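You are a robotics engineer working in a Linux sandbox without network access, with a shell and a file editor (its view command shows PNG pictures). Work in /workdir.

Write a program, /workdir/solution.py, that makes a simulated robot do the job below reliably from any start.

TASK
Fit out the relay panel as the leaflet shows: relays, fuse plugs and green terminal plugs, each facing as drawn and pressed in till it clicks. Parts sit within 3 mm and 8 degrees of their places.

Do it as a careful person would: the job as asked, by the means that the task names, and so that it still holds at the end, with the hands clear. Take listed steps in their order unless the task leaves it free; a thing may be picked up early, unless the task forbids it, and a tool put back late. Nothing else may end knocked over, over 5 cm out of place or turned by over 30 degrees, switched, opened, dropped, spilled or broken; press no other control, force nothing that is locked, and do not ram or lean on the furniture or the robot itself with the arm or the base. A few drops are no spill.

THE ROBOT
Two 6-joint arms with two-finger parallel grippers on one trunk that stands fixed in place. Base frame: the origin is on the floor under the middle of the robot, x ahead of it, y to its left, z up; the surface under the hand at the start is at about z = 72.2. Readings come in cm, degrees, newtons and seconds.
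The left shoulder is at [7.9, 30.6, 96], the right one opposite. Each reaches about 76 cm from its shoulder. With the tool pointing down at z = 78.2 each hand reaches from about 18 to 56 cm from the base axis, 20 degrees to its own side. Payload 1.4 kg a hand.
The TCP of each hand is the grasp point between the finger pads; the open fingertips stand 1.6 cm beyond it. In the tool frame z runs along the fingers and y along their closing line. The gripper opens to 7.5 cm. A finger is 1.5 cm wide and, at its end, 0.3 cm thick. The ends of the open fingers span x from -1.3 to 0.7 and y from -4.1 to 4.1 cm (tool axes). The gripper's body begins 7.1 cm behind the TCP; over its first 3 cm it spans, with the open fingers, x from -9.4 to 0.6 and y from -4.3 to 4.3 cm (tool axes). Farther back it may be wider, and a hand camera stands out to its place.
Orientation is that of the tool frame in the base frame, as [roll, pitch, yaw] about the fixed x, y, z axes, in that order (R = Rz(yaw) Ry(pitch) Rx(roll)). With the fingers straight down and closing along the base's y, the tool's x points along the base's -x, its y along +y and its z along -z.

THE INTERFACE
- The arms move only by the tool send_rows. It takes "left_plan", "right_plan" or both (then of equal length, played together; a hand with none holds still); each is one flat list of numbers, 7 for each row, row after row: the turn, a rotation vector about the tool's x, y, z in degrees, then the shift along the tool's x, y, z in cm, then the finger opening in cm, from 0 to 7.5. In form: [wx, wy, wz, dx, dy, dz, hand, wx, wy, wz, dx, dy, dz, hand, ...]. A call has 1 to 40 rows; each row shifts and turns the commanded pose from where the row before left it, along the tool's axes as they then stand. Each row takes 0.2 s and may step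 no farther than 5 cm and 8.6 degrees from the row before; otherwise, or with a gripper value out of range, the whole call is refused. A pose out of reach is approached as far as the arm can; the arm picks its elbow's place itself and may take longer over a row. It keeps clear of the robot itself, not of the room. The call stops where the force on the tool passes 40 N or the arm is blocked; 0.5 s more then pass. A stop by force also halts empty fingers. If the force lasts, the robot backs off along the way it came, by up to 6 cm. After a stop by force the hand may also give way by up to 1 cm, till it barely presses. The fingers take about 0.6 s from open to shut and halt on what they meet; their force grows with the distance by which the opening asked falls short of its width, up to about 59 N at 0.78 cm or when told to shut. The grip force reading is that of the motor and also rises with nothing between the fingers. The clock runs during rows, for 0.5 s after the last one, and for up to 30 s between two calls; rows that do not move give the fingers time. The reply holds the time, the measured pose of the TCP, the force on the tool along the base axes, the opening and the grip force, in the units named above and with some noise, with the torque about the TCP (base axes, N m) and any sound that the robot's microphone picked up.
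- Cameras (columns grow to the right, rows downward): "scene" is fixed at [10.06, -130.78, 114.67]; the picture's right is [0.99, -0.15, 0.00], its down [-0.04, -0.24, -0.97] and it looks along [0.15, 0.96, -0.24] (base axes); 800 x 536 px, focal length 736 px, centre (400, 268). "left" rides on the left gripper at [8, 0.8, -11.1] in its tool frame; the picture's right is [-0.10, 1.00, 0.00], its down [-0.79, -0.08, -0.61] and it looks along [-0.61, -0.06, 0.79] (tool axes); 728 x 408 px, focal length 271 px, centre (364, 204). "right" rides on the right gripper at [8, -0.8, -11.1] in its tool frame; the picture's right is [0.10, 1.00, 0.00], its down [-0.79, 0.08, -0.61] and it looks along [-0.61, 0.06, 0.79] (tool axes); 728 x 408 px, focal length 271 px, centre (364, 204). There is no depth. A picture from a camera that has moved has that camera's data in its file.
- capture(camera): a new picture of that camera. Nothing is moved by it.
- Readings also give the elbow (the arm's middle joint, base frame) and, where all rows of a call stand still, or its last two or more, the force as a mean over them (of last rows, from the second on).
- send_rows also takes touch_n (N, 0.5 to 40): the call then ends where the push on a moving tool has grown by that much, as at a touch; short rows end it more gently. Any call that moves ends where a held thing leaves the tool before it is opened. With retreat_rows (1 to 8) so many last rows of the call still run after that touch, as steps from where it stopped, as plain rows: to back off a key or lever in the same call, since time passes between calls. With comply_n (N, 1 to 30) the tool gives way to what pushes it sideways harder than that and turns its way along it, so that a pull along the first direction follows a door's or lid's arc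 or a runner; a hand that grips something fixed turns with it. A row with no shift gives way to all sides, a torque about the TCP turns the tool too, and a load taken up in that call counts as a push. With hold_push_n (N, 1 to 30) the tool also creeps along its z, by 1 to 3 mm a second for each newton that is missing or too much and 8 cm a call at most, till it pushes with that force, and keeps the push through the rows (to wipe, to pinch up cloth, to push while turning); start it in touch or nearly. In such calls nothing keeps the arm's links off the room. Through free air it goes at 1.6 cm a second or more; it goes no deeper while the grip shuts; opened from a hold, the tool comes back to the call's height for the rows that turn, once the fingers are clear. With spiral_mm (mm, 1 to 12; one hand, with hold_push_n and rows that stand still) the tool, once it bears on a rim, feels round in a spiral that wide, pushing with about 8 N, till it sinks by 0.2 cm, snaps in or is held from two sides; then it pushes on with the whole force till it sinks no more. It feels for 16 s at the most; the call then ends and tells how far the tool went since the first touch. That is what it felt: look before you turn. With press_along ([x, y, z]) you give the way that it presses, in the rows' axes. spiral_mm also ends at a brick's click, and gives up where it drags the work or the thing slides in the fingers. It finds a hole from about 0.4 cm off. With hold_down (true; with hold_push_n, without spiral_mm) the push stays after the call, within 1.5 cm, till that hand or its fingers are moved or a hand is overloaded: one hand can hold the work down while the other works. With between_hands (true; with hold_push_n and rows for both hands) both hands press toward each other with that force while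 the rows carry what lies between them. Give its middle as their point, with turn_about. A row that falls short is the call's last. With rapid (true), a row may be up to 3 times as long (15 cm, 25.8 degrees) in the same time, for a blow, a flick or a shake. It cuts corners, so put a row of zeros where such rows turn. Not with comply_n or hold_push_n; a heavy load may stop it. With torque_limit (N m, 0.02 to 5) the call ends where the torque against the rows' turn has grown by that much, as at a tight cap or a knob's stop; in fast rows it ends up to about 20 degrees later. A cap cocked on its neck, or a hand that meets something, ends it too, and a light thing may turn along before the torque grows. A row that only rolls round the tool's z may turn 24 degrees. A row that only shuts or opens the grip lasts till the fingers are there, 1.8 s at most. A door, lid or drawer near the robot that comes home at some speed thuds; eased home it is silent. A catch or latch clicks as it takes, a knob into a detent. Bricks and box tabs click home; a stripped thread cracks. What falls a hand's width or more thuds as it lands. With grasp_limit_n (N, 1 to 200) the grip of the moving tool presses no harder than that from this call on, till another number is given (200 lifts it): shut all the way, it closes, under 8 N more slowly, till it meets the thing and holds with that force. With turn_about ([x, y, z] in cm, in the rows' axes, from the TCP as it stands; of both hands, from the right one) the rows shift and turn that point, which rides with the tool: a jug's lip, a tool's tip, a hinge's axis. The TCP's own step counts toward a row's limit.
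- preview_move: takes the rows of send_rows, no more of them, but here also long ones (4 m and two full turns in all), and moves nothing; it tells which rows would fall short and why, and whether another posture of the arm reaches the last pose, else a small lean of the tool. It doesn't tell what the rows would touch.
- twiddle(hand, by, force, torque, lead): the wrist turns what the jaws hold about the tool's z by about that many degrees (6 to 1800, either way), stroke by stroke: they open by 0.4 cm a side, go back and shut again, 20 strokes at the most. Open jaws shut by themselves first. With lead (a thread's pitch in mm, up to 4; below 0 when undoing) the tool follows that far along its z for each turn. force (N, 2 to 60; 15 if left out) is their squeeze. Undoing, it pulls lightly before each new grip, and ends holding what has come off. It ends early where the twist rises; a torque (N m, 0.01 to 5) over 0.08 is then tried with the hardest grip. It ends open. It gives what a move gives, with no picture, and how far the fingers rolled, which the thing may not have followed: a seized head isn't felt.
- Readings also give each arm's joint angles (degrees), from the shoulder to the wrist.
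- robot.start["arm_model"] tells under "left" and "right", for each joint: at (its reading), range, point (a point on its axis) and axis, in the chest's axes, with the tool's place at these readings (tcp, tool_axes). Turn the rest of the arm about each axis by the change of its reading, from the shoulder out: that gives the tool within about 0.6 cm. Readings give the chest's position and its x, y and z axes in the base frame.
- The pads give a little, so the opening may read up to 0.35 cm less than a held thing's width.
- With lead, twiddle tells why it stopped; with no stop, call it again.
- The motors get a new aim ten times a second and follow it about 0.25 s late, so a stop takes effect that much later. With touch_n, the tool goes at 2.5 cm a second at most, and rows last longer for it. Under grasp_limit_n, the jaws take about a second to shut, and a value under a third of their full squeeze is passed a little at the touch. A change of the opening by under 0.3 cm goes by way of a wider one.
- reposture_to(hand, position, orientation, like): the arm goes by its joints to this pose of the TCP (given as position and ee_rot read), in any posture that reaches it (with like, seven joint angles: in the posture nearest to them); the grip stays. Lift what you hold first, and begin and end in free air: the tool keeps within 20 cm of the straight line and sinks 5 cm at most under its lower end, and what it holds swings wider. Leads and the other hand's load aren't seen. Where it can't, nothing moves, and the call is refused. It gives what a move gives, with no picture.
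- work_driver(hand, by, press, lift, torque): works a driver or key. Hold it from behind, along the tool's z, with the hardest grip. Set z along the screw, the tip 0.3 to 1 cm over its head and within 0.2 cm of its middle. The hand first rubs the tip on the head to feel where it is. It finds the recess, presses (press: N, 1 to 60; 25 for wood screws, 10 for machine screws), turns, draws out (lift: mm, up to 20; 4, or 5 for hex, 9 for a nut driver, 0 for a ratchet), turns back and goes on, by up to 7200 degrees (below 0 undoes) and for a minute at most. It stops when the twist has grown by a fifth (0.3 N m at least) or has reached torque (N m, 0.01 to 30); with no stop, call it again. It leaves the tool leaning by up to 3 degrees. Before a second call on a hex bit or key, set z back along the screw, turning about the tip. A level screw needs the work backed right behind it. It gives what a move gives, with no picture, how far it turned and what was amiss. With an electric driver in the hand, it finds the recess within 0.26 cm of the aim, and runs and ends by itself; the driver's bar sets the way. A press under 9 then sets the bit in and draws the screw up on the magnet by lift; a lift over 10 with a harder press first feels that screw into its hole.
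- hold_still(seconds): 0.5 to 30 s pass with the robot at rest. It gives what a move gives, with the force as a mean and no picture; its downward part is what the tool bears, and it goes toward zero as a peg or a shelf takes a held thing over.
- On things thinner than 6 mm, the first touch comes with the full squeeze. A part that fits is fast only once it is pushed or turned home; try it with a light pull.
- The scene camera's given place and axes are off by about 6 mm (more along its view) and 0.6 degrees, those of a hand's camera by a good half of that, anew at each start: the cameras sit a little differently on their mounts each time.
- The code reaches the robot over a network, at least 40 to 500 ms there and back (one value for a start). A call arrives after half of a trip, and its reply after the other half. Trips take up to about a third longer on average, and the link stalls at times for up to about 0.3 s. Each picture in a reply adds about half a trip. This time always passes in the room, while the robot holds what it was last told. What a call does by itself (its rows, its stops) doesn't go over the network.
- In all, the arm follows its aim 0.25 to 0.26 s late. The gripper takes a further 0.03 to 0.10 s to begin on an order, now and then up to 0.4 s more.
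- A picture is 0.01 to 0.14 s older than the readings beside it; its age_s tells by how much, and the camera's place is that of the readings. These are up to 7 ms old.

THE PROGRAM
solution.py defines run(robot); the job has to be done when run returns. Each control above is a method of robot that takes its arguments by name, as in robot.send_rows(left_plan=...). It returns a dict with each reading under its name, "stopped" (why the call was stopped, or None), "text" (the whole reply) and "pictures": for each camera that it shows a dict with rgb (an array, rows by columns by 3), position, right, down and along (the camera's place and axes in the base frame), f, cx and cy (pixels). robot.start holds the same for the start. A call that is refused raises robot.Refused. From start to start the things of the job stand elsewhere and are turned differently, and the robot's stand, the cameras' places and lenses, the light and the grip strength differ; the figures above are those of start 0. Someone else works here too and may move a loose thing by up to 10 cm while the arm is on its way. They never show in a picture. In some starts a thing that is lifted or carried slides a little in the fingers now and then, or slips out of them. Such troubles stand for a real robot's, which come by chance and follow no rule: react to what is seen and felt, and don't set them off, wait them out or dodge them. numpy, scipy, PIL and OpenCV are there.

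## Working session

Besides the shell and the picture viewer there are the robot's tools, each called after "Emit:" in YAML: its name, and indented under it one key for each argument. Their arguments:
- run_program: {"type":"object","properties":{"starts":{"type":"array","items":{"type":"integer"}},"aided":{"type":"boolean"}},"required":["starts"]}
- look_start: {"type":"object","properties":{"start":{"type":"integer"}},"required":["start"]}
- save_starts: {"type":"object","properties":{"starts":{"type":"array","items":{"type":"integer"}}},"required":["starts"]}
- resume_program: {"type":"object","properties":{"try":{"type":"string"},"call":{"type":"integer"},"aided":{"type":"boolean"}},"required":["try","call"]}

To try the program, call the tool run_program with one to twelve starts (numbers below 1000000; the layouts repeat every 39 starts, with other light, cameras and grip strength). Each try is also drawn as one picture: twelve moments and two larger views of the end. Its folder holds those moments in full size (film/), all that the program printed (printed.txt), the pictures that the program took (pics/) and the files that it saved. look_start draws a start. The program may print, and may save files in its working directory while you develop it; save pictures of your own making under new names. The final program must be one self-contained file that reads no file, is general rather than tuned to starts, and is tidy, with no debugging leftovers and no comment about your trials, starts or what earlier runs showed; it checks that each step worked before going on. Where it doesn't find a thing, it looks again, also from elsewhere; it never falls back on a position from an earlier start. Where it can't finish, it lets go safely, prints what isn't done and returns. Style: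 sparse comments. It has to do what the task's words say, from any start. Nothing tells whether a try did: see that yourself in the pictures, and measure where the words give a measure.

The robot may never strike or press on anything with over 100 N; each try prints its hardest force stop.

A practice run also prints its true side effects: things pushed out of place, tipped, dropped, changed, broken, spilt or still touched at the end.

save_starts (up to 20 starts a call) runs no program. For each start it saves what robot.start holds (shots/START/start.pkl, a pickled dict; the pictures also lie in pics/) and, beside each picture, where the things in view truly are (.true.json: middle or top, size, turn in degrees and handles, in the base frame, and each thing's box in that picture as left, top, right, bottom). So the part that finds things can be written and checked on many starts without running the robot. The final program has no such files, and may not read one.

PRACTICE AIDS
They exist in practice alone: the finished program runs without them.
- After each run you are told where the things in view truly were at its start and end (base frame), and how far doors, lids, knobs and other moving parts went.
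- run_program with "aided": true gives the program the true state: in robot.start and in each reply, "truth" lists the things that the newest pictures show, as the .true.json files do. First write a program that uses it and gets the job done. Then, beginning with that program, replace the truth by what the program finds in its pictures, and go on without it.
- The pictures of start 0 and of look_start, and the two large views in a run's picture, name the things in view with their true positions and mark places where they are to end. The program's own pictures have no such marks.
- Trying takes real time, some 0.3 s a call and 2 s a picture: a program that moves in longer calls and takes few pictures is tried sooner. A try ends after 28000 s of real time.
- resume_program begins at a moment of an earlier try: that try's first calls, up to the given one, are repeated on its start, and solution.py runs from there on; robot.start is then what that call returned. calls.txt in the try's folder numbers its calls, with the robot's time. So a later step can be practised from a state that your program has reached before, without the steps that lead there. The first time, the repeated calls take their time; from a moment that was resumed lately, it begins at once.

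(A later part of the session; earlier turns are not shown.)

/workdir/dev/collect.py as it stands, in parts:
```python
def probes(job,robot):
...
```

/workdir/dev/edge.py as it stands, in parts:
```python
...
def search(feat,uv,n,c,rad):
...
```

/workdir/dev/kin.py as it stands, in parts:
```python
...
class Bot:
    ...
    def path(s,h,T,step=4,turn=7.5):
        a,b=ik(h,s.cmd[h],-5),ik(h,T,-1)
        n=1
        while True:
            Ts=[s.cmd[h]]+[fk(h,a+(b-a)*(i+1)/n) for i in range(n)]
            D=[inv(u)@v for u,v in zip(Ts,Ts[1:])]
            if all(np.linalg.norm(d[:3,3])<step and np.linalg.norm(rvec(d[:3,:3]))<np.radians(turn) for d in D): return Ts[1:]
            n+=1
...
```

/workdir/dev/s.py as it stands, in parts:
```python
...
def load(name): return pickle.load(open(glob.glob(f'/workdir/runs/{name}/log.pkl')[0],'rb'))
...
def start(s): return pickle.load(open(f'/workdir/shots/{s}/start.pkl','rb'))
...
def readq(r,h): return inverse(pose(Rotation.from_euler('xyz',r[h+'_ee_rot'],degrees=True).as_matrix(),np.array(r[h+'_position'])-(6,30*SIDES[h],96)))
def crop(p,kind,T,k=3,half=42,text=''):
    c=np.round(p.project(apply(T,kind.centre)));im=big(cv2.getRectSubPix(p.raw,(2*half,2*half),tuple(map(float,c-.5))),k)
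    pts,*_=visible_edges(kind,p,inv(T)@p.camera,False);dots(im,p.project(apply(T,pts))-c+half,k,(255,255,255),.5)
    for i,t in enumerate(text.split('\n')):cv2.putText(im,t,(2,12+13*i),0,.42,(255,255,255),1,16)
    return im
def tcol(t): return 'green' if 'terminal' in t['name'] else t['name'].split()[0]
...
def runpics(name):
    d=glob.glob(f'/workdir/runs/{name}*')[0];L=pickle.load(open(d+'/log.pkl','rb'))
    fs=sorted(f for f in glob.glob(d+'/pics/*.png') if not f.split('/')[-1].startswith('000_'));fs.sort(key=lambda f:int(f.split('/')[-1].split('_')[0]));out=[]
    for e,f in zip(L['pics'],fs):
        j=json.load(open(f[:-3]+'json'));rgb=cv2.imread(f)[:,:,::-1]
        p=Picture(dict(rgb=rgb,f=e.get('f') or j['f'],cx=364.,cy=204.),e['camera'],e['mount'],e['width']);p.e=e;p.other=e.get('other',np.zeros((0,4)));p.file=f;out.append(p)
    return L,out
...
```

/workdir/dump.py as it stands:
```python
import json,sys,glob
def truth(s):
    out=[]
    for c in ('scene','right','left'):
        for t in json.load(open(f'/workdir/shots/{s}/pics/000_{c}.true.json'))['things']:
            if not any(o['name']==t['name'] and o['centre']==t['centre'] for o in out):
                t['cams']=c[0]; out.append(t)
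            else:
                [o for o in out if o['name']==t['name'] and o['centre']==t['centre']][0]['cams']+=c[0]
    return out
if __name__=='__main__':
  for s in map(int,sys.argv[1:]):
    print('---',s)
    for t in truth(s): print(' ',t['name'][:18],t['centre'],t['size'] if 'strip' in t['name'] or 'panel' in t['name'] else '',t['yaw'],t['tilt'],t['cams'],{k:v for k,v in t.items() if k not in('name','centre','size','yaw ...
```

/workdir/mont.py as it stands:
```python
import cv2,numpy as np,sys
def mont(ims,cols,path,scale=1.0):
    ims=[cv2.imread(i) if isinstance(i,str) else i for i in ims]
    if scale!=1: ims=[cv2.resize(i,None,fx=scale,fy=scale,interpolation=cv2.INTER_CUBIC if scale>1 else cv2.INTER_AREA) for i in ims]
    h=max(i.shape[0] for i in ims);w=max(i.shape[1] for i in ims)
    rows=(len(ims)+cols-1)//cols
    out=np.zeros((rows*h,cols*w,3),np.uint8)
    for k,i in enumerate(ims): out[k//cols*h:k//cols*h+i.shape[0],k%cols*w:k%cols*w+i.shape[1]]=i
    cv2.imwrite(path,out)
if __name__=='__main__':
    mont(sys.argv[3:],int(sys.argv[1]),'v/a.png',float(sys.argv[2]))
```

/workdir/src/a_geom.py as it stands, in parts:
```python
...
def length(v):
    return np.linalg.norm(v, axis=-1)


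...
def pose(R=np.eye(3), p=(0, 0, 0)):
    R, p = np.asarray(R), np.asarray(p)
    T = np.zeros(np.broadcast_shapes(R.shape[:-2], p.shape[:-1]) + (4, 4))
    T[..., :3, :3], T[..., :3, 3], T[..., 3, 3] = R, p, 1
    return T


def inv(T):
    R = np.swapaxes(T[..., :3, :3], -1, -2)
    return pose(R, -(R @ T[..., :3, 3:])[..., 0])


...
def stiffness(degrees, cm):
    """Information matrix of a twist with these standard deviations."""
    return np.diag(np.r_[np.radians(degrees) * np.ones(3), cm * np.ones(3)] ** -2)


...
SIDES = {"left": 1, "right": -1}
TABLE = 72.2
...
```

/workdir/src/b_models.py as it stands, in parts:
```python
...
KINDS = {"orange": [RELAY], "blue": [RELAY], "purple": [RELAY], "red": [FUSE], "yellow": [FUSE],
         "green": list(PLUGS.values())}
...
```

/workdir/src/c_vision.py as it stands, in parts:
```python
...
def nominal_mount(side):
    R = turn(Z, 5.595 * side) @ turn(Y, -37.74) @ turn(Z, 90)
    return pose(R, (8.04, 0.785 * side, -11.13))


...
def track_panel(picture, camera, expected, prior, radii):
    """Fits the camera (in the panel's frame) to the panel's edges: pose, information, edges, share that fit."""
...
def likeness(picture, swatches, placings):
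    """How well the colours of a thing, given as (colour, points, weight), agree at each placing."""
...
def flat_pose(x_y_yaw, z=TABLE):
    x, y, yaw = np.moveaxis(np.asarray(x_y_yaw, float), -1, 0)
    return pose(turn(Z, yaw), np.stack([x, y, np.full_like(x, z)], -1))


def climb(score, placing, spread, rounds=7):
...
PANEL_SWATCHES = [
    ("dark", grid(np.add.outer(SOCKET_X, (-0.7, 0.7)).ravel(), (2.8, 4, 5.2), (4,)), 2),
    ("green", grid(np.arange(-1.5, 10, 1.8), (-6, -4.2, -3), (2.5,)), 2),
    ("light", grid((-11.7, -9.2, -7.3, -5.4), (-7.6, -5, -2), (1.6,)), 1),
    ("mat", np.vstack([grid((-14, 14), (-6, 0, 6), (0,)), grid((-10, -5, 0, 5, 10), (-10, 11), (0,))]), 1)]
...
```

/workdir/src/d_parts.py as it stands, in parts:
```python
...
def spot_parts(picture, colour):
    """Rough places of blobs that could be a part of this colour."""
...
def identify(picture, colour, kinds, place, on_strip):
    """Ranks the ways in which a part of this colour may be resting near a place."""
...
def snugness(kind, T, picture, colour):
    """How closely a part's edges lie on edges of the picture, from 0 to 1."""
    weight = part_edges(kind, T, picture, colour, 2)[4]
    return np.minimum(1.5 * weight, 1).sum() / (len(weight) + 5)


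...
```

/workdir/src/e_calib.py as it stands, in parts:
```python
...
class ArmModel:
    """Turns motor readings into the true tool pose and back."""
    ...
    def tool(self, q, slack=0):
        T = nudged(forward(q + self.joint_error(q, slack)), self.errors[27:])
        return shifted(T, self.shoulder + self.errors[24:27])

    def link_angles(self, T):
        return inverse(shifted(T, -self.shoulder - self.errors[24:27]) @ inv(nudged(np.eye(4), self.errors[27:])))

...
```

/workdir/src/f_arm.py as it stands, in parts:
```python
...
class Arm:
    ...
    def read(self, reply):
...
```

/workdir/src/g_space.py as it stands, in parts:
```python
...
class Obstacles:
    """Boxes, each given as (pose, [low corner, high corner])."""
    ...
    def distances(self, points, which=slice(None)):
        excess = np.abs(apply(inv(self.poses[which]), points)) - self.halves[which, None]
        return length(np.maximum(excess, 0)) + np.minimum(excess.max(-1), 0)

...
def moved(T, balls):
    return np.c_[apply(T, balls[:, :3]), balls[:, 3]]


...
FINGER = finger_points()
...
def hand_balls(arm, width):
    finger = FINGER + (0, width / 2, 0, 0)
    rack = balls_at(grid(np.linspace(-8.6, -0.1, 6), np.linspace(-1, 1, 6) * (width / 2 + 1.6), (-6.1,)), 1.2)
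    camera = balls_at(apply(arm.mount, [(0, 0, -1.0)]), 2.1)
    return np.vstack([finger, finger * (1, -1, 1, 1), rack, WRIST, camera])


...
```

Emit:
run_program:
  starts: [204]

```text
start 204: the program ran to its end; ended at 90 s after 42 calls; force stops 0; side effects: none; picture: runs/020_start204/film.png
truly, at the start (base frame, cm): relay panel middle [49.5, 2.0, 74.2], turned -90.0 degrees; orange relay middle [62.2, 17.7, 74.4], turned -80.0 degrees; blue relay middle [41.8, 44.7, 75.1], turned -85.0 degrees; blue relay middle [32.9, 20.9, 74.4], turned 8.0 degrees; orange relay middle [37.8, 17.2, 74.4], turned 153.0 degrees; purple relay middle [56.9, 25.1, 74.4], turned 78.0 degrees; red fuse plug middle [49.7, -37.6, 72.8], turned -4.0 degrees; yellow fuse plug middle [33.8, 11.2, 72.8], turned -16.0 degrees; three way terminal plug middle [36.5, -16.8, 73.0], turned 162.0 degrees; five way terminal plug middle [35.6, -0.2, 73.0], turned 88.0 degrees; four way terminal plug middle [36.6, -14.3, 73.0], turned 82.0 degrees; plug strip middle [42.5, -24.5, 72.9], turned -90.0 degrees; fuse strip middle [53.5, -21.5, 72.9], turned -90.0 degrees; relay strip middle [42.7, 34.3, 72.9], turned -85.0 degrees; leaflet middle [74.3, -7.8, 85.5], turned -103.0 degrees
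truly, at the end (base frame, cm): relay panel middle [49.5, 2.0, 74.2], turned -90.0 degrees; orange relay middle [62.2, 17.7, 74.4], turned -80.0 degrees; blue relay middle [41.8, 44.7, 75.1], turned -85.0 degrees; blue relay middle [32.9, 20.9, 74.4], turned 8.0 degrees; orange relay middle [37.8, 17.2, 74.4], turned 153.0 degrees; purple relay middle [56.9, 25.1, 74.4], turned 78.0 degrees; red fuse plug middle [49.7, -37.6, 72.8], turned -4.0 degrees; yellow fuse plug middle [33.8, 11.2, 72.8], turned -16.0 degrees; three way terminal plug middle [36.5, -16.8, 73.0], turned 162.0 degrees; five way terminal plug middle [35.6, -0.2, 73.0], turned 88.0 degrees; four way terminal plug middle [36.6, -14.3, 73.0], turned 82.0 degrees; relay strip middle [42.7, 34.3, 72.9], turned -85.0 degrees; plug strip middle [42.5, -24.5, 72.9], turned -90.0 degrees; fuse strip middle [53.5, -21.5, 72.9], turned -90.0 degrees
left [30. 30.  0. 40.  0.  0.] [-0.5 -0.9  1.1  0.2  0.6  0.4] 0.1 [-4.67 -2.79 -0.84] 
left [ 30.  66. -58.  79. -26. -24.] [-0.2 -2.6  3.3 -4.9  1.   0.5] -4.9 [-9.4  -6.52 -1.07] 
left [ 10.  66. -58.  79. -26. -24.] [-0.2 -0.1 -0.2 -8.7  0.6 -0.4] -8.7 [-10.95  -3.84  -3.5 ] 
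left [-16.  66. -58.  79. -26. -24.] [-0.2  0.1  0.8 -7.3  0.2 -0.1] -7.2 [ 2.48 -1.42 -2.77] 
left [-16.  40. -20.  60. -26. -24.] [-0.2  2.4 -0.5  1.2 -0.6 -0.2] 0.2 [ 6.52 -2.08  0.91] 
left [-42.  14.  25.  18.   8. 108.] [ 0.1  1.5 -0.7  0.7 -0.6 -0.5] 0.8 [ 4.69 -3.93 -0.35] 
left [-16.  67. -59.  78. -26. -24.] [-0.1 -1.2  0.6 -9.6  0.6  0.8] -9.7 [-13.66   2.5   -2.76] 
left [-16.  67. -59.  60. -26. -24.] [ 0.1  1.6 -0.   0.3 -0.4  0.3] 0.4 [10.94 -2.69 -0.07] 
left [-16.  67. -59.  80. -26. -24.] [ -0.3  -0.3   0.1 -10.1   0.6  -0.7] -9.9 [-3.18  0.01 -2.42] 
left [20. 10. 10. 70.  0.  0.] [ 0.1  0.3 -0.4  0.4 -0.8 -0.2] 0.3 [4.51 1.53 1.64] 
right [-30.  30.   0.  40.  -0.  -0.] [ 0.3 -0.8  0.9  0.6 -0.7 -0.8] 0.6 [-5.69  3.7  -0.66] 
right [-30.  66. -58.  79.  26.  24.] [ 0.2 -2.4  2.6 -1.4 -0.9 -0.7] -1.1 [-9.6   6.45 -1.07] 
right [-10.  66. -58.  79.  26.  24.] [ 0.1 -1.5  2.6 -1.2 -0.3 -0.5] -1.1 [-4.57  1.34 -0.64] 
right [ 16.  66. -58.  79.  26.  24.] [ 0.3  0.7  2.6 -1.1  0.6  0.4] -1.2 [ 2.2   0.91 -2.21] 
right [ 16.  40. -20.  60.  26.  24.] [ 0.3  0.9 -1.5  1.4 -0.6 -0.7] 1.3 [5.24 1.72 1.54] 
right [  42.   14.   25.   18.   -8. -108.] [-0.2  1.3 -0.8  1.   0.6  0.8] 1.0 [ 5.08  4.15 -0.16] 
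right [ 16.  67. -59.  78.  26.  24.] [ 0.2 -1.5  1.  -0.3 -0.9 -0.8] -0.3 [-11.7   -2.76  -0.83] 
right [ 16.  67. -59.  60.  26.  24.] [ 0.2  1.4  1.   0.6 -0.7 -0.5] 0.7 [ 7.16  1.75 -1.05] 
right [ 16.  67. -59.  80.  26.  24.] [-0.1 -1.  -0.6 -0.5 -0.7  0.3] -0.3 [-3.96 -0.93  1.31] 
right [-20.  10.  10.  70.  -0.  -0.] [ 0.1  1.3 -1.1  0.9  0.7  0.5] 0.8 [ 4.03 -1.2   1.59]
```

```bash
cd /workdir && export OPENBLAS_NUM_THREADS=1 && cat > /tmp/a.py <<'E'
exec(open('/workdir/dev/s.py').read())
L,P=runpics('019_start204')
m=ArmModel((6,30,96))
panel=flat_pose((49.5,2.0,-90))
for i in (1,2,12,13,14,15,16,32,33):
    p=P[i]
    if p.e['h']!='left': continue
    best=None
    for d in (-5,0,5,10,15):
        p.camera=m.tool(p.e['q']+np.radians([0,0,0,d,0,0]))@L['mounts'][0]
        placing,_=climb(lambda T: likeness(p,PANEL_SWATCHES,T),panel,(.01,.01,.05,1,1,.8))
        c=inv(placing)@p.camera
        r=track_panel(p,c,c,stiffness(4,2),(12,12,9,9,6,6,4,4,3,3,2,2))
        if best is None or r[3]>best[3]:best=r
    q=m.link_angles(panel@best[0]@inv(L['mounts'][0]))
    d=np.degrees(q-p.e['q'])
    print(i,np.degrees(p.e['q']).round(),round(best[3],2),d.round(1),d[1:4].sum().round(1))
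L=load('020_start204')
for c in L['calls'][2:22:2]:
    r=c['r'];print(np.degrees(c['aim']['left']).round(1),np.degrees(readq(r,'left')).round(1),r['left_joint angles'])
E
python3 /tmp/a.py
```

```text
1 [-42.  11.   4.  75.   0. -22.] 0.9 [ 3.1  1.9 -0.9  3.1 -0.8  0.9] 4.1
2 [-22.  20. -10.  70.   6. -31.] 0.87 [ 2.   4.2 -5.2  6.1 -1.6 -0.5] 5.1
12 [-53.  51. -42.  77.  23. 101.] 0.98 [ 2.8  4.7 -7.8  7.9 -1.5  0.6] 4.9
13 [-43.  15.  25.  19.   8. 108.] 0.93 [ 3.2  3.4 -3.4  5.6 -2.7  0.6] 5.6
14 [-16.  66. -58.  70. -26. -24.] 0.89 [ 1.2  9.5 -9.5 13.2 -0.9 -1.3] 13.2
15 [-19.  24.  25.  10. -17. -94.] 0.28 [ -1.6  -4.7   9.2 -22.2   8.3   0.6] -17.7
16 [-17.  29.  22.   7. -21. -92.] 0.86 [ 1.6  3.8 -5.8  8.1 -1.4 -0.9] 6.1
32 [-57.  61. -45.  71.  32.  47.] 0.93 [ 3.1  3.9 -6.5  6.6 -1.4  1. ] 4.0
33 [-17.  69. -58.  69. -22. -58.] 0.88 [ 1.3  2.4 -2.9  6.1 -0.9 -1. ] 5.6Traceback (most recent call last):
  File "/tmp/a.py", line 18, in <module>
    L=load('020_start204')
  File "<string>", line 7, in load
IndexError: list index out of range
```

```bash
cd /workdir && export OPENBLAS_NUM_THREADS=1 && cat > /tmp/a.py <<'E'
exec(open('/workdir/dev/s.py').read())
import re
pr=pickle.load(open('runs/019_start13/probes.pkl','rb'))
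print(len(pr),pr[0][3][:400]);print(load('019_start13')['calls'][0]['r']['chest position'])
class A:pass
ob=Obstacles([(pose(p=(6,0,96)),[(-30,-45,-11.5),(9.5,45,-6)])])
for name,T,w,text in pr:
    a=A();a.mount=nominal_mount(SIDES[name])
    m=re.search(r'[Rr]ows? (\d+)',text)
    if not m: print('free',end='; ');continue
    k=int(m.group(1))-1
    B=moved(T[min(k,len(T)-1)],hand_balls(a,w));d=ob.distances(B[:,:3])[0]-B[:,3];j=d.argmin()
    n=2*len(FINGER);part='finger' if j<n else 'rack' if j<n+36 else 'cam' if j==len(B)-1 else 'wrist%d'%(j-n-36)
    print(k,part,d[j].round(1),B[j,:3].round(1),'body' if 'body' in text or 'itself' in text else text[m.end():m.end()+40],round(length(T[1,:3,3]-T[0,:3,3]),2))
E
python3 /tmp/a.py
```

```text
180 left hand would fall short: row 21, 22, 23, 24, 25, 26, 27, 28, 29, 30, 31, 32, 33, 34, 35, 36, 37, 38, 39 (row 21: the arm would meet the robot's body; short by 0.6 cm and 0.0 degrees; no clear posture reaches the last pose from here)
[0.01, 0.01, 96.01]
20 rack 1.2 [17.9 -0.6 86. ] body 0.5
25 cam -2.1 [13.6 23.1 90. ] body 0.5
25 cam 0.5 [16.4 24.2 92.4] body 0.5
29 cam 1.1 [18.7 34.4 89.7] body 0.5
30 cam -1.5 [10.4 23.  90.6] body 0.5
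24 finger -1.7 [14.1 40.2 88.5] body 0.5
6 cam 1.2 [17.8 41.6 82.1] body 0.5
23 wrist8 1.5 [19.  39.6 89.1] body 0.5
26 finger -0.0 [15.8 26.9 89.5] body 0.5
22 rack 1.7 [18.4 42.6 84.3] body 0.5
27 cam -1.1 [15.7 10.5 91. ] body 0.5
24 rack -0.3 [16.4 43.5 87. ] body 0.5
23 cam -0.4 [17.2 34.9 86.1] body 0.5
37 cam -3.1 [14.5 20.6 87.2] body 0.5
26 finger 2.2 [17.9 27.5 90.6] body 0.5
4 wrist17 3.5 [19.1 13.8 81.5] body 0.5
38 cam -3.0 [14.6 34.3 87.9] body 0.5
25 rack -0.4 [16.3 19.8 90.2] body 0.5
34 cam -0.5 [17.1 41.3 86.4] body 0.5
28 rack 1.1 [17.5 32.8 83.4] body 0.5
7 cam -0.0 [17.6 42.9 85.7] body 0.5
22 rack 0.5 [17.2 11.4 84.9] body 0.5
27 finger -0.1 [15.3 45.1 88.1] body 0.5
9 cam -0.2 [17.4 28.  84.1] body 0.5
19 wrist7 -0.6 [15.2 46.4 86.4] body 0.5
25 wrist11 0.3 [17.7 27.7 90.7] body 0.5
5 wrist18 2.1 [18.  41.3 82.3] body 0.5
25 wrist11 0.6 [17.1 45.6 82.6] body 0.5
21 cam 0.9 [17.8 19.1 82.6] body 0.5
26 wrist8 2.6 [20.   3.1 83.5] body 0.5
14 cam -4.4 [13.2 41.7 87.4] body 0.5
27 finger 0.7 [16.5 27.5 88.1] body 0.5
free; 26 finger -1.3 [14.4  1.8 88.4] body 0.5
25 wrist3 1.0 [18.3 29.1 91. ] body 0.5
14 cam -1.6 [16.  15.  87.3] body 0.5
24 rack 0.6 [17.3 23.7 84.7] body 0.5
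12 wrist0 2.1 [19.5 25.9 83.7] body 0.5
32 cam -2.4 [14.8 12.9 89.7] body 0.5
14 cam -2.7 [14.9 11.4 87.3] body 0.5
17 wrist13 -0.9 [18.4 -3.9 88.1] body 0.5
23 cam -2.1 [10.2 24.9 90. ] body 0.5
29 cam -2.3 [11.2 23.2 89.8] body 0.5
30 cam 0.3 [ 9.5 11.4 92.4] body 0.5
free; 5 cam 1.2 [17.6 24.  82. ] body 0.5
25 rack 0.8 [17.5 43.6 88.8] body 0.5
12 wrist0 1.8 [19.3 20.4 84.1] body 0.5
25 finger -0.1 [15.7 34.4 85.6] body 0.5
24 cam -3.2 [ 9.   5.5 88.9] body 0.5
25 finger 0.1 [15.9 34.3 85.6] body 0.5
6 cam 0.2 [17.8  1.4 84.9] body 0.5
26 finger 1.8 [17.6 37.2 89. ] body 0.5
25 cam 0.2 [17.8 -1.3 88.3] body 0.5
22 cam -1.0 [16.6 21.1 87.3] body 0.5
11 cam 0.0 [17.6 41.5 84.5] body 0.5
14 wrist0 2.4 [19.6 10.  83. ] body 0.5
23 wrist0 2.0 [19.5 11.4 85.5] body 0.5
26 wrist11 1.9 [19.4 38.9 87.9] body 0.5
6 cam 0.8 [17.6  0.5 82.6] body 0.5
14 cam -0.4 [17.2 15.7 84.7] body 0.5
13 wrist13 0.7 [20.  -3.4 85.7] body 0.5
25 cam 0.2 [17.8 32.  88.9] body 0.5
30 finger 1.4 [17.   2.9 84.1] body 0.5
13 wrist3 0.8 [18.3 42.5 88.4] body 0.5
27 wrist18 -2.1 [14.2 44.1 88.5] body 0.5
31 finger 1.5 [17.1 19.4 84.3] body 0.5
21 wrist3 1.9 [19.4 36.4 84.9] body 0.5
21 rack -0.6 [16.1 35.9 88.5] body 0.5
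25 rack 1.1 [17.8 34.2 89.7] body 0.5
23 wrist18 1.9 [18.3 46.  90.8] body 0.5
11 rack 1.7 [17.1 -3.3 82. ] body 0.5
29 cam -2.9 [14.2 22.5 89.2] body 0.5
11 wrist0 1.6 [18.9  9.1 83.2] body 0.5
27 finger 3.3 [19.  41.8 84.1] body 0.5
28 cam -1.5 [ 5.8 13.3 90.6] body 0.5
22 cam -2.1 [15.5 22.4 87.1] body 0.5
19 rack -0.5 [16.1 44.9 84.1] body 0.5
19 wrist13 0.6 [19.9 14.5 89.7] body 0.5
29 cam 1.3 [18.7 28.9 91.1] body 0.5
free; 30 cam -0.8 [ 5.7 46.3 87.3] body 0.5
25 cam -2.1 [ 7.6 38.1 90. ] body 0.5
0 wrist13 6.2 [25.5 12.1 86.3] body 0.5
3 cam -0.3 [17.3  4.6 86.4] body 0.5
24 wrist18 -2.2 [13.3 44.  88.3] body 0.5
5 wrist16 2.8 [19.2  1.7 83. ] body 0.5
33 finger -1.1 [ 14.7 -14.9  89.1] body 0.5
33 cam -1.0 [ 6.5 44.1 91.1] body 0.5
26 finger 2.4 [17.9 32.9 84.4] body 0.5
27 finger -0.2 [ 15.6 -36.5  87.9] body 0.5
24 rack 0.0 [16.7 -6.7 89. ] body 0.5
22 rack -0.4 [15.7 -7.3 90.8] body 0.5
30 wrist11 2.1 [ 19.4 -44.6  83.3] body 0.5
free; 31 cam -1.3 [14.5 -3.6 90.8] body 0.5
17 wrist3 2.3 [19.8  7.5 84.9] body 0.5
28 rack 0.9 [ 17.6 -42.7  85.6] body 0.5
22 cam -1.7 [ 11.1 -17.2  90.4] body 0.5
14 cam -1.0 [16.6  2.  86.9] body 0.5
8 cam -1.9 [ 15.7 -44.5  84.8] body 0.5
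25 rack 2.4 [ 18.6 -39.   82.7] body 0.5
18 wrist13 2.7 [22.  -7.2 86.7] body 0.5
16 rack 0.1 [ 16.8 -13.7  86.4] body 0.5
19 cam 1.2 [ 18.8 -24.   88.6] body 0.5
24 finger -0.2 [15.3 -8.3 90.1] body 0.5
8 cam -0.1 [ 17.4 -32.4  84. ] body 0.5
13 cam -0.6 [17.   4.5 85.5] body 0.5
22 rack -1.8 [14.7 -6.7 89.4] body 0.5
21 rack -0.9 [15.8  7.8 88.1] body 0.5
26 finger 1.5 [ 17.  -34.4  84.3] body 0.5
19 wrist13 -2.5 [ 16.2 -44.2  91.1] body 0.5
26 wrist0 2.5 [ 19.9 -46.3  89.9] body 0.5
9 rack 0.0 [16.7 -8.1 85.9] body 0.5
15 wrist13 0.5 [ 19.8 -40.3  87.9] body 0.5
26 cam -3.3 [  7.  -12.7  88.8] body 0.5
23 cam 0.4 [ 18.  -33.4  89.5] body 0.5
20 wrist0 1.3 [ 18.8 -40.6  85.8] body 0.5
11 cam 0.6 [ 17.7 -20.   82.9] body 0.5
20 rack 0.7 [17.1 -1.2 83.5] body 0.5
28 cam -1.0 [ 13.4 -27.3  91.1] body 0.5
24 wrist4 0.4 [ 17.8 -40.8  90.6] body 0.5
26 cam -1.6 [ 8.3 -1.4 90.5] body 0.5
23 wrist3 2.7 [ 20.1 -19.4  83.3] body 0.5
25 rack -0.1 [ 16.6 -26.8  87. ] body 0.5
28 finger -1.4 [14.3  7.8 88.7] body 0.5
10 wrist3 0.8 [18.3 -5.5 85.6] body 0.5
31 finger 1.6 [17.1 -4.  83.7] body 0.5
15 cam -0.7 [ 16.9 -17.5  86. ] body 0.5
17 wrist3 0.4 [17.9 -6.2 87.7] body 0.5
7 cam -0.2 [ 17.4 -23.4  84.5] body 0.5
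31 cam 0.4 [11.9 -6.9 92.5] body 0.5
0 rack 5.9 [22.6 -8.7 85.9] , 2, 3, 4, 5, 6, 7, 8, 9, 10, 11, 12, 13 0.5
27 finger 1.7 [17.4 -8.1 84. ] body 0.5
25 wrist3 0.7 [ 18.  -10.7  91.2] body 0.5
26 finger -0.1 [15.6  6.3 89.9] body 0.5
24 wrist11 1.9 [ 19.4 -28.9  84.4] body 0.5
5 wrist17 3.3 [18.4 -8.6 81. ] body 0.5
free; 15 wrist13 1.4 [20.7 -0.1 89.2] body 0.5
12 cam -1.5 [16.1 12.8 87. ] body 0.5
28 finger 0.2 [ 16.  -25.6  89.6] body 0.5
21 cam -1.0 [ 16.6 -15.4  86.8] body 0.5
28 finger 1.6 [ 17.2 -33.8  84. ] body 0.5
7 cam 0.6 [ 17.8 -32.6  83. ] body 0.5
36 wrist13 0.3 [ 19.6 -45.2  87.2] body 0.5
22 wrist8 3.0 [ 19.6 -24.5  81.7] body 0.5
26 finger 1.9 [ 17.7 -42.7  89.8] body 0.5
28 cam -0.7 [ 16.  -20.   91.3] body 0.5
18 cam -0.8 [16.8 -5.5 86.5] body 0.5
4 cam 2.0 [17.1  6.5 80.7] body 0.5
20 rack 1.6 [ 18.2 -42.6  84.1] body 0.5
15 wrist3 2.6 [ 18.8 -12.7  81.3] body 0.5
32 cam -1.3 [ 10.  -10.5  90.8] body 0.5
17 rack 2.2 [18.9  6.7 84.6] body 0.5
9 cam 0.2 [ 17.4 -20.4  83.1] body 0.5
31 finger 0.2 [16.  -4.3 87.6] body 0.5
22 rack -1.7 [15.   9.7 89. ] body 0.5
28 finger 0.6 [16.1 -4.3 85.7] body 0.5
21 cam -1.5 [11.5 -9.8 90.6] body 0.5
11 cam -0.0 [17.5  6.2 84.2] body 0.5
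15 wrist13 1.2 [ 20.5 -45.1  89.1] body 0.5
19 wrist3 1.4 [18.9  8.9 84.1] body 0.5
29 finger 1.6 [ 16.9 -26.5  83.7] body 0.5
13 rack 0.1 [ 16.8 -41.4  86.2] body 0.5
29 finger 0.4 [15.9  5.9 84.3] body 0.5
26 finger 2.7 [18.5 -3.2 85.4] body 0.5
10 wrist3 1.4 [18.6  6.7 83.2] body 0.5
24 rack -3.4 [13.3 -2.8 87.6] body 0.5
28 finger 2.2 [ 18.  -35.2  84.3] body 0.5
23 rack -2.8 [13.5  8.8 88.4] body 0.5
3 cam -0.4 [ 17.2 -42.5  85.3] body 0.5
23 cam -4.0 [  9.7 -10.9  88.1] body 0.5
21 wrist8 1.2 [ 18.7 -10.8  87.8] body 0.5
30 cam -1.3 [ 16.3 -19.4  88.3] body 0.5
14 rack 2.3 [17.1  2.7 81.3] body 0.5
17 rack 0.6 [17.3  3.6 85.8] body 0.5
27 finger 2.7 [ 18.1 -40.2  83.6] body 0.5
free; 25 cam -0.1 [ 17.4 -40.5  84. ] body 0.5
```

```bash
cd /workdir && export OPENBLAS_NUM_THREADS=1 && cat > /tmp/a.py <<'E'
exec(open('/workdir/dev/s.py').read())
import re
from scipy.optimize import least_squares
pr=pickle.load(open('runs/019_start13/probes.pkl','rb'))
class A:pass
Bs=[]
for name,T,w,text in pr:
    a=A();a.mount=nominal_mount(SIDES[name])
    m=re.search(r'[Rr]ows? (\d+)',text)
    if m and int(m.group(1))>1: Bs.append(moved(T[min(int(m.group(1))-1,len(T)-1)],hand_balls(a,w)))
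n=2*len(FINGER);grp=np.r_[[0]*n,[1]*36,[2]*12,[3]*2,[4]*5,5]
def gaps(p):
    ob=Obstacles([(np.eye(4),[(-30,-p[3],p[1]),(p[0],p[3],p[2])])])
    D=np.array([ob.distances(B[:,:3])[0]-B[:,3]-p[4:][grp] for B in Bs]);return D.min(1),grp[D.argmin(1)]
r=least_squares(lambda p:gaps(p)[0],[15.5,83,89,45,1,1,1,1,1,0],loss='soft_l1',f_scale=.3)
print(r.x);g,k=gaps(r.x)
for j in range(6): print(j,(k==j).sum(),np.percentile(g[k==j],[0,10,50,90,100]).round(1))
E
python3 /tmp/a.py; grep -h "chest position" -r shots/*/pics/*.json 2>/dev/null | head -2; python3 -c "
import pickle
print([tuple(round(v,1) for v in pickle.load(open(f'/workdir/shots/{s}/start.pkl','rb'))['chest position']) for s in range(0,39,6)])"
```

```text
[20.811 77.334 90.408 47.036 -4.304 -4.951 -3.756 -8.833 -4.546 -5.442]
0 76 [-1.1 -0.7  0.   1.   1.5]
1 13 [-0.3 -0.3  0.   0.4  0.9]
2 45 [-2.1 -1.1  0.1  0.6  1.1]
[(-0.0, -0.0, 96.0), (0.0, -0.0, 96.0), (0.0, -0.0, 96.0), (0.0, -0.0, 96.0), (0.0, -0.0, 96.0), (-0.0, 0.0, 96.0), (-0.0, 0.0, 96.0)]Traceback (most recent call last):
  File "/tmp/a.py", line 17, in <module>
    for j in range(6): print(j,(k==j).sum(),np.percentile(g[k==j],[0,10,50,90,100]).round(1))
                                            ~~~~~~~~~~~~~^^^^^^^^^^^^^^^^^^^^^^^^^^
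    return _quantile_unchecked(
        a, q, axis, out, overwrite_input, method, keepdims, weights)
    return _ureduce(a,
                    func=_quantile_ureduce_func,
    ...<5 lines>...
                    overwrite_input=overwrite_input,
                    method=method)
    r = func(a, **kwargs)
    result = _quantile(arr,
                       quantiles=q,
    ...<2 lines>...
                       out=out,
                       weights=wgt)
    slices_having_nans = np.isnan(arr[-1, ...])
                                  ~~~^^^^^^^^^
IndexError: index -1 is out of bounds for axis 0 with size 0
```

```bash
cd /workdir && export OPENBLAS_NUM_THREADS=1 && sed -i '/^r=least/,$d' /tmp/a.py && cat >> /tmp/a.py <<'E'
for p in ([17,83,89.5,45],[17.5,82.5,89.5,46],[18,82,89.5,46],[18,82,90,47],[18.5,82,90,47]):
    g,k=gaps(np.r_[p,np.zeros(6)]);print(p,(g>0).mean().round(2),[(j,np.percentile(g[k==j],[10,50,90,100]).round(1).tolist()) for j in range(6) if (k==j).sum()>4])
E
python3 /tmp/a.py; python3 - <<'E'
import sys;sys.path[:0]=['/workdir']
from dump import truth
r=sorted((t['centre'][0],s,t['name'][:12],t['centre'][1]) for s in range(39) for t in truth(s) if 'relay' in t['name'].split()[-1] or t['name'].endswith('plug'))
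print(r[:24]);print(r[-14:])
E
```

```text
[17, 83, 89.5, 45] 0.2 [(0, [-1.8, -0.9, 0.8, 1.5]), (1, [-2.2, -1.0, 0.2, 0.7]), (2, [-1.2, -0.1, 0.9, 1.2]), (3, [-2.5, -1.1, -0.6, -0.3]), (4, [-2.3, 0.4, 1.2, 1.4]), (5, [-3.5, -1.8, -0.9, -0.3])]
[17.5, 82.5, 89.5, 46] 0.1 [(0, [-2.4, -1.3, 0.2, 0.9]), (1, [-2.5, -1.5, -0.3, 0.2]), (2, [-1.6, -0.6, 0.3, 0.6]), (3, [-3.1, -1.7, -1.4, -1.3]), (4, [-1.4, -0.3, 0.6, 0.7]), (5, [-3.6, -2.2, -1.5, -0.6])]
[18, 82, 89.5, 46] 0.02 [(0, [-2.5, -1.7, -0.3, 0.2]), (1, [-2.7, -1.9, -0.8, -0.3]), (2, [-2.1, -1.0, -0.2, 0.1]), (3, [-3.6, -2.2, -1.9, -1.8]), (4, [-1.8, -1.2, -0.1, 0.0]), (5, [-4.0, -2.7, -1.9, -1.3])]
[18, 82, 90, 47] 0.02 [(0, [-2.9, -1.8, -0.3, 0.2]), (1, [-3.0, -2.0, -0.8, -0.3]), (2, [-2.2, -1.1, -0.2, 0.1]), (3, [-3.6, -2.7, -1.9, -1.8]), (4, [-1.4, -0.9, -0.1, 0.0]), (5, [-4.2, -2.7, -1.8, -0.5])]
[18.5, 82, 90, 47] 0.0 [(0, [-3.0, -2.2, -0.8, -0.1]), (1, [-3.3, -2.4, -1.3, -0.8]), (2, [-2.6, -1.3, -0.7, -0.4]), (3, [-4.0, -2.8, -2.1, -1.8]), (4, [-1.4, -0.7, -0.3, -0.2]), (5, [-4.6, -3.2, -2.3, -1.8])]
[(19.6, 27, 'orange relay', 26.5), (19.7, 17, 'blue relay', 24.2), (20.2, 28, 'three way te', -14.0), (20.6, 17, 'orange relay', 10.7), (20.6, 24, 'five way ter', -22.6), (20.8, 2, 'red fuse plu', -14.0), (21.4, 0, 'red fuse plu', -39.5), (21.5, 28, 'orange relay', 15.6), (21.5, 28, 'purple relay', 28.5), (22.2, 13, 'yellow fuse ', -18.7), (22.5, 13, 'five way ter', -29.9), (22.7, 5, 'four way ter', -28.2), (23.0, 13, 'blue relay', 32.1), (23.0, 24, 'blue relay', 16.7), (23.1, 13, 'blue relay', -12.3), (23.5, 17, 'purple relay', 5.2), (24.2, 5, 'blue relay', 20.6), (24.2, 6, 'purple relay', 16.0), (24.2, 17, 'yellow fuse ', -4.9), (24.2, 31, 'blue relay', 17.9), (24.4, 5, 'orange relay', 28.8), (24.5, 27, 'yellow fuse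 ', -36.1), (24.5, 31, 'yellow fuse ', -12.8), (24.6, 10, 'orange relay', 9.0)]
[(65.4, 35, 'three way te', -22.9), (65.5, 38, 'orange relay', 22.2), (65.7, 15, 'orange relay', 8.5), (66.0, 36, 'three way te', -36.7), (66.1, 4, 'red fuse plu', -34.3), (66.2, 24, 'banana plug', 23.1), (66.2, 28, 'banana plug', 33.1), (66.5, 14, 'blue relay', 51.7), (67.9, 19, 'purple relay', 29.0), (68.1, 30, 'yellow fuse ', -10.8), (68.2, 21, 'four way ter', -30.4), (68.9, 1, 'five way ter', -28.8), (69.6, 21, 'orange relay', 22.9), (71.2, 6, 'banana plug', 33.1)]
```

```bash
cd /workdir && export OPENBLAS_NUM_THREADS=1 && cat > dev/close.py <<'E'
exec(open('/workdir/dev/s.py').read())
def groups(run):
    L,P=runpics(run);out=[]
    for i,p in enumerate(P):
        if p.e.get('tag')=='close':
            p.i=i
            if out and out[-1][0].e['colour']==p.e['colour'] and length(out[-1][0].e['place']-p.e['place'])<1.5: out[-1].append(p)
            else: out.append([p])
    return L,out
RUNS={'018_start61':22,'018_start157':1,'019_start13':13,'019_start105':27,'019_start150':33,'019_start236':2,'018_start204':9}
E
cat > /tmp/a.py <<'E'
exec(open('/workdir/dev/close.py').read())
ims=[]
for run,lay in RUNS.items():
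    try:L,G=groups(run)
    except Exception as e: print(run,e);continue
    line=''
    for g in G:
        p=g[0];col=p.e['colour'];place=p.e['place']
        on=bool(L['strips']) and Obstacles(L['strips']).distances(np.r_[place[:2],TABLE+.7][None]).min()<-.3
        s=[x for x in spot_parts(p,col) if length(x-place)<3]
        if s: place=min(s,key=lambda x:length(x-place))
        r=identify(p,col,KINDS[col],place,on);sn=snugness(r[0].kind,r[0].T,p,col)
        line+=f' {col[0]}{r[0].cost:.1f}/{sn:.2f}'
        t=min((t for t in truth(lay) if tcol(t)==col),key=lambda t:length(np.array(t['centre'])-place))
        if sn<.55 or t['tilt']%90>3 or length(np.array(t['centre'])-place)>3 or (lay==9 and col=='green'):
            ims+=[crop(q,r[0].kind,r[0].T,2,48,f'{lay} {q.i} {col} {r[0].cost:.1f} {sn:.2f}\nt{t["tilt"]}') for q in g]
    print(run,line)
cv2.imwrite('v/a.png',mont(ims,9) if 0 else np.vstack([np.hstack((ims+[ims[0]*0]*9)[k:k+9]) for k in range(0,len(ims),9)]))
E
python3 /tmp/a.py
```

```text
018_start61  b-0.6/0.79 o0.7/0.95 p0.4/0.91 r5.6/0.31 o1.2/0.90 b-0.7/0.75 g0.5/0.71 g1.0/0.76 r2.5/0.51 g0.4/0.67 y0.5/0.94
018_start157  o2.1/0.96 o0.8/0.95 p2.5/0.92 b0.2/0.78 b0.1/0.87 r0.2/0.91 g0.6/0.83 g0.7/0.90 g0.9/0.76 y0.3/0.88
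019_start13  o0.9/0.96 p1.0/0.87 r3.9/0.33 o0.6/0.87 b0.1/0.85 y5.0/0.19 g0.5/0.77 r2.8/0.65 g1.4/0.91 g0.4/0.92 y0.4/0.91 b-0.2/0.91
019_start105  o1.1/0.95 b0.4/0.84 p1.5/0.89 r4.5/0.32 o-0.2/0.96 b-0.7/0.81 g0.5/0.73 y0.3/0.92 r0.5/0.94 g0.6/0.88 g2.2/0.49
019_start150  b0.4/0.65 o0.3/0.91 o1.0/0.93 p1.3/0.77 r6.3/0.29 b-0.1/0.75 y0.3/0.94 r1.2/0.78 g1.2/0.75 g1.8/0.42 g0.4/0.91
019_start236  b0.1/0.91 g1.6/0.42 p1.8/0.85 o6.6/0.93 o7.1/0.78 o8.3/0.78 r3.6/0.37 b-0.3/0.88 y0.3/0.89 r0.0/0.96 g0.3/0.67 g0.4/0.73
018_start204  y-0.0/0.90 o5.9/0.38 b5.8/0.43 o0.5/0.96 o0.6/0.93 b-0.1/0.90 p5.9/0.30 p3.9/0.66 r4.9/0.21 b7.8/0.18 b0.2/0.87 r-0.3/0.92 g5.8/0.39 g0.7/0.89
```

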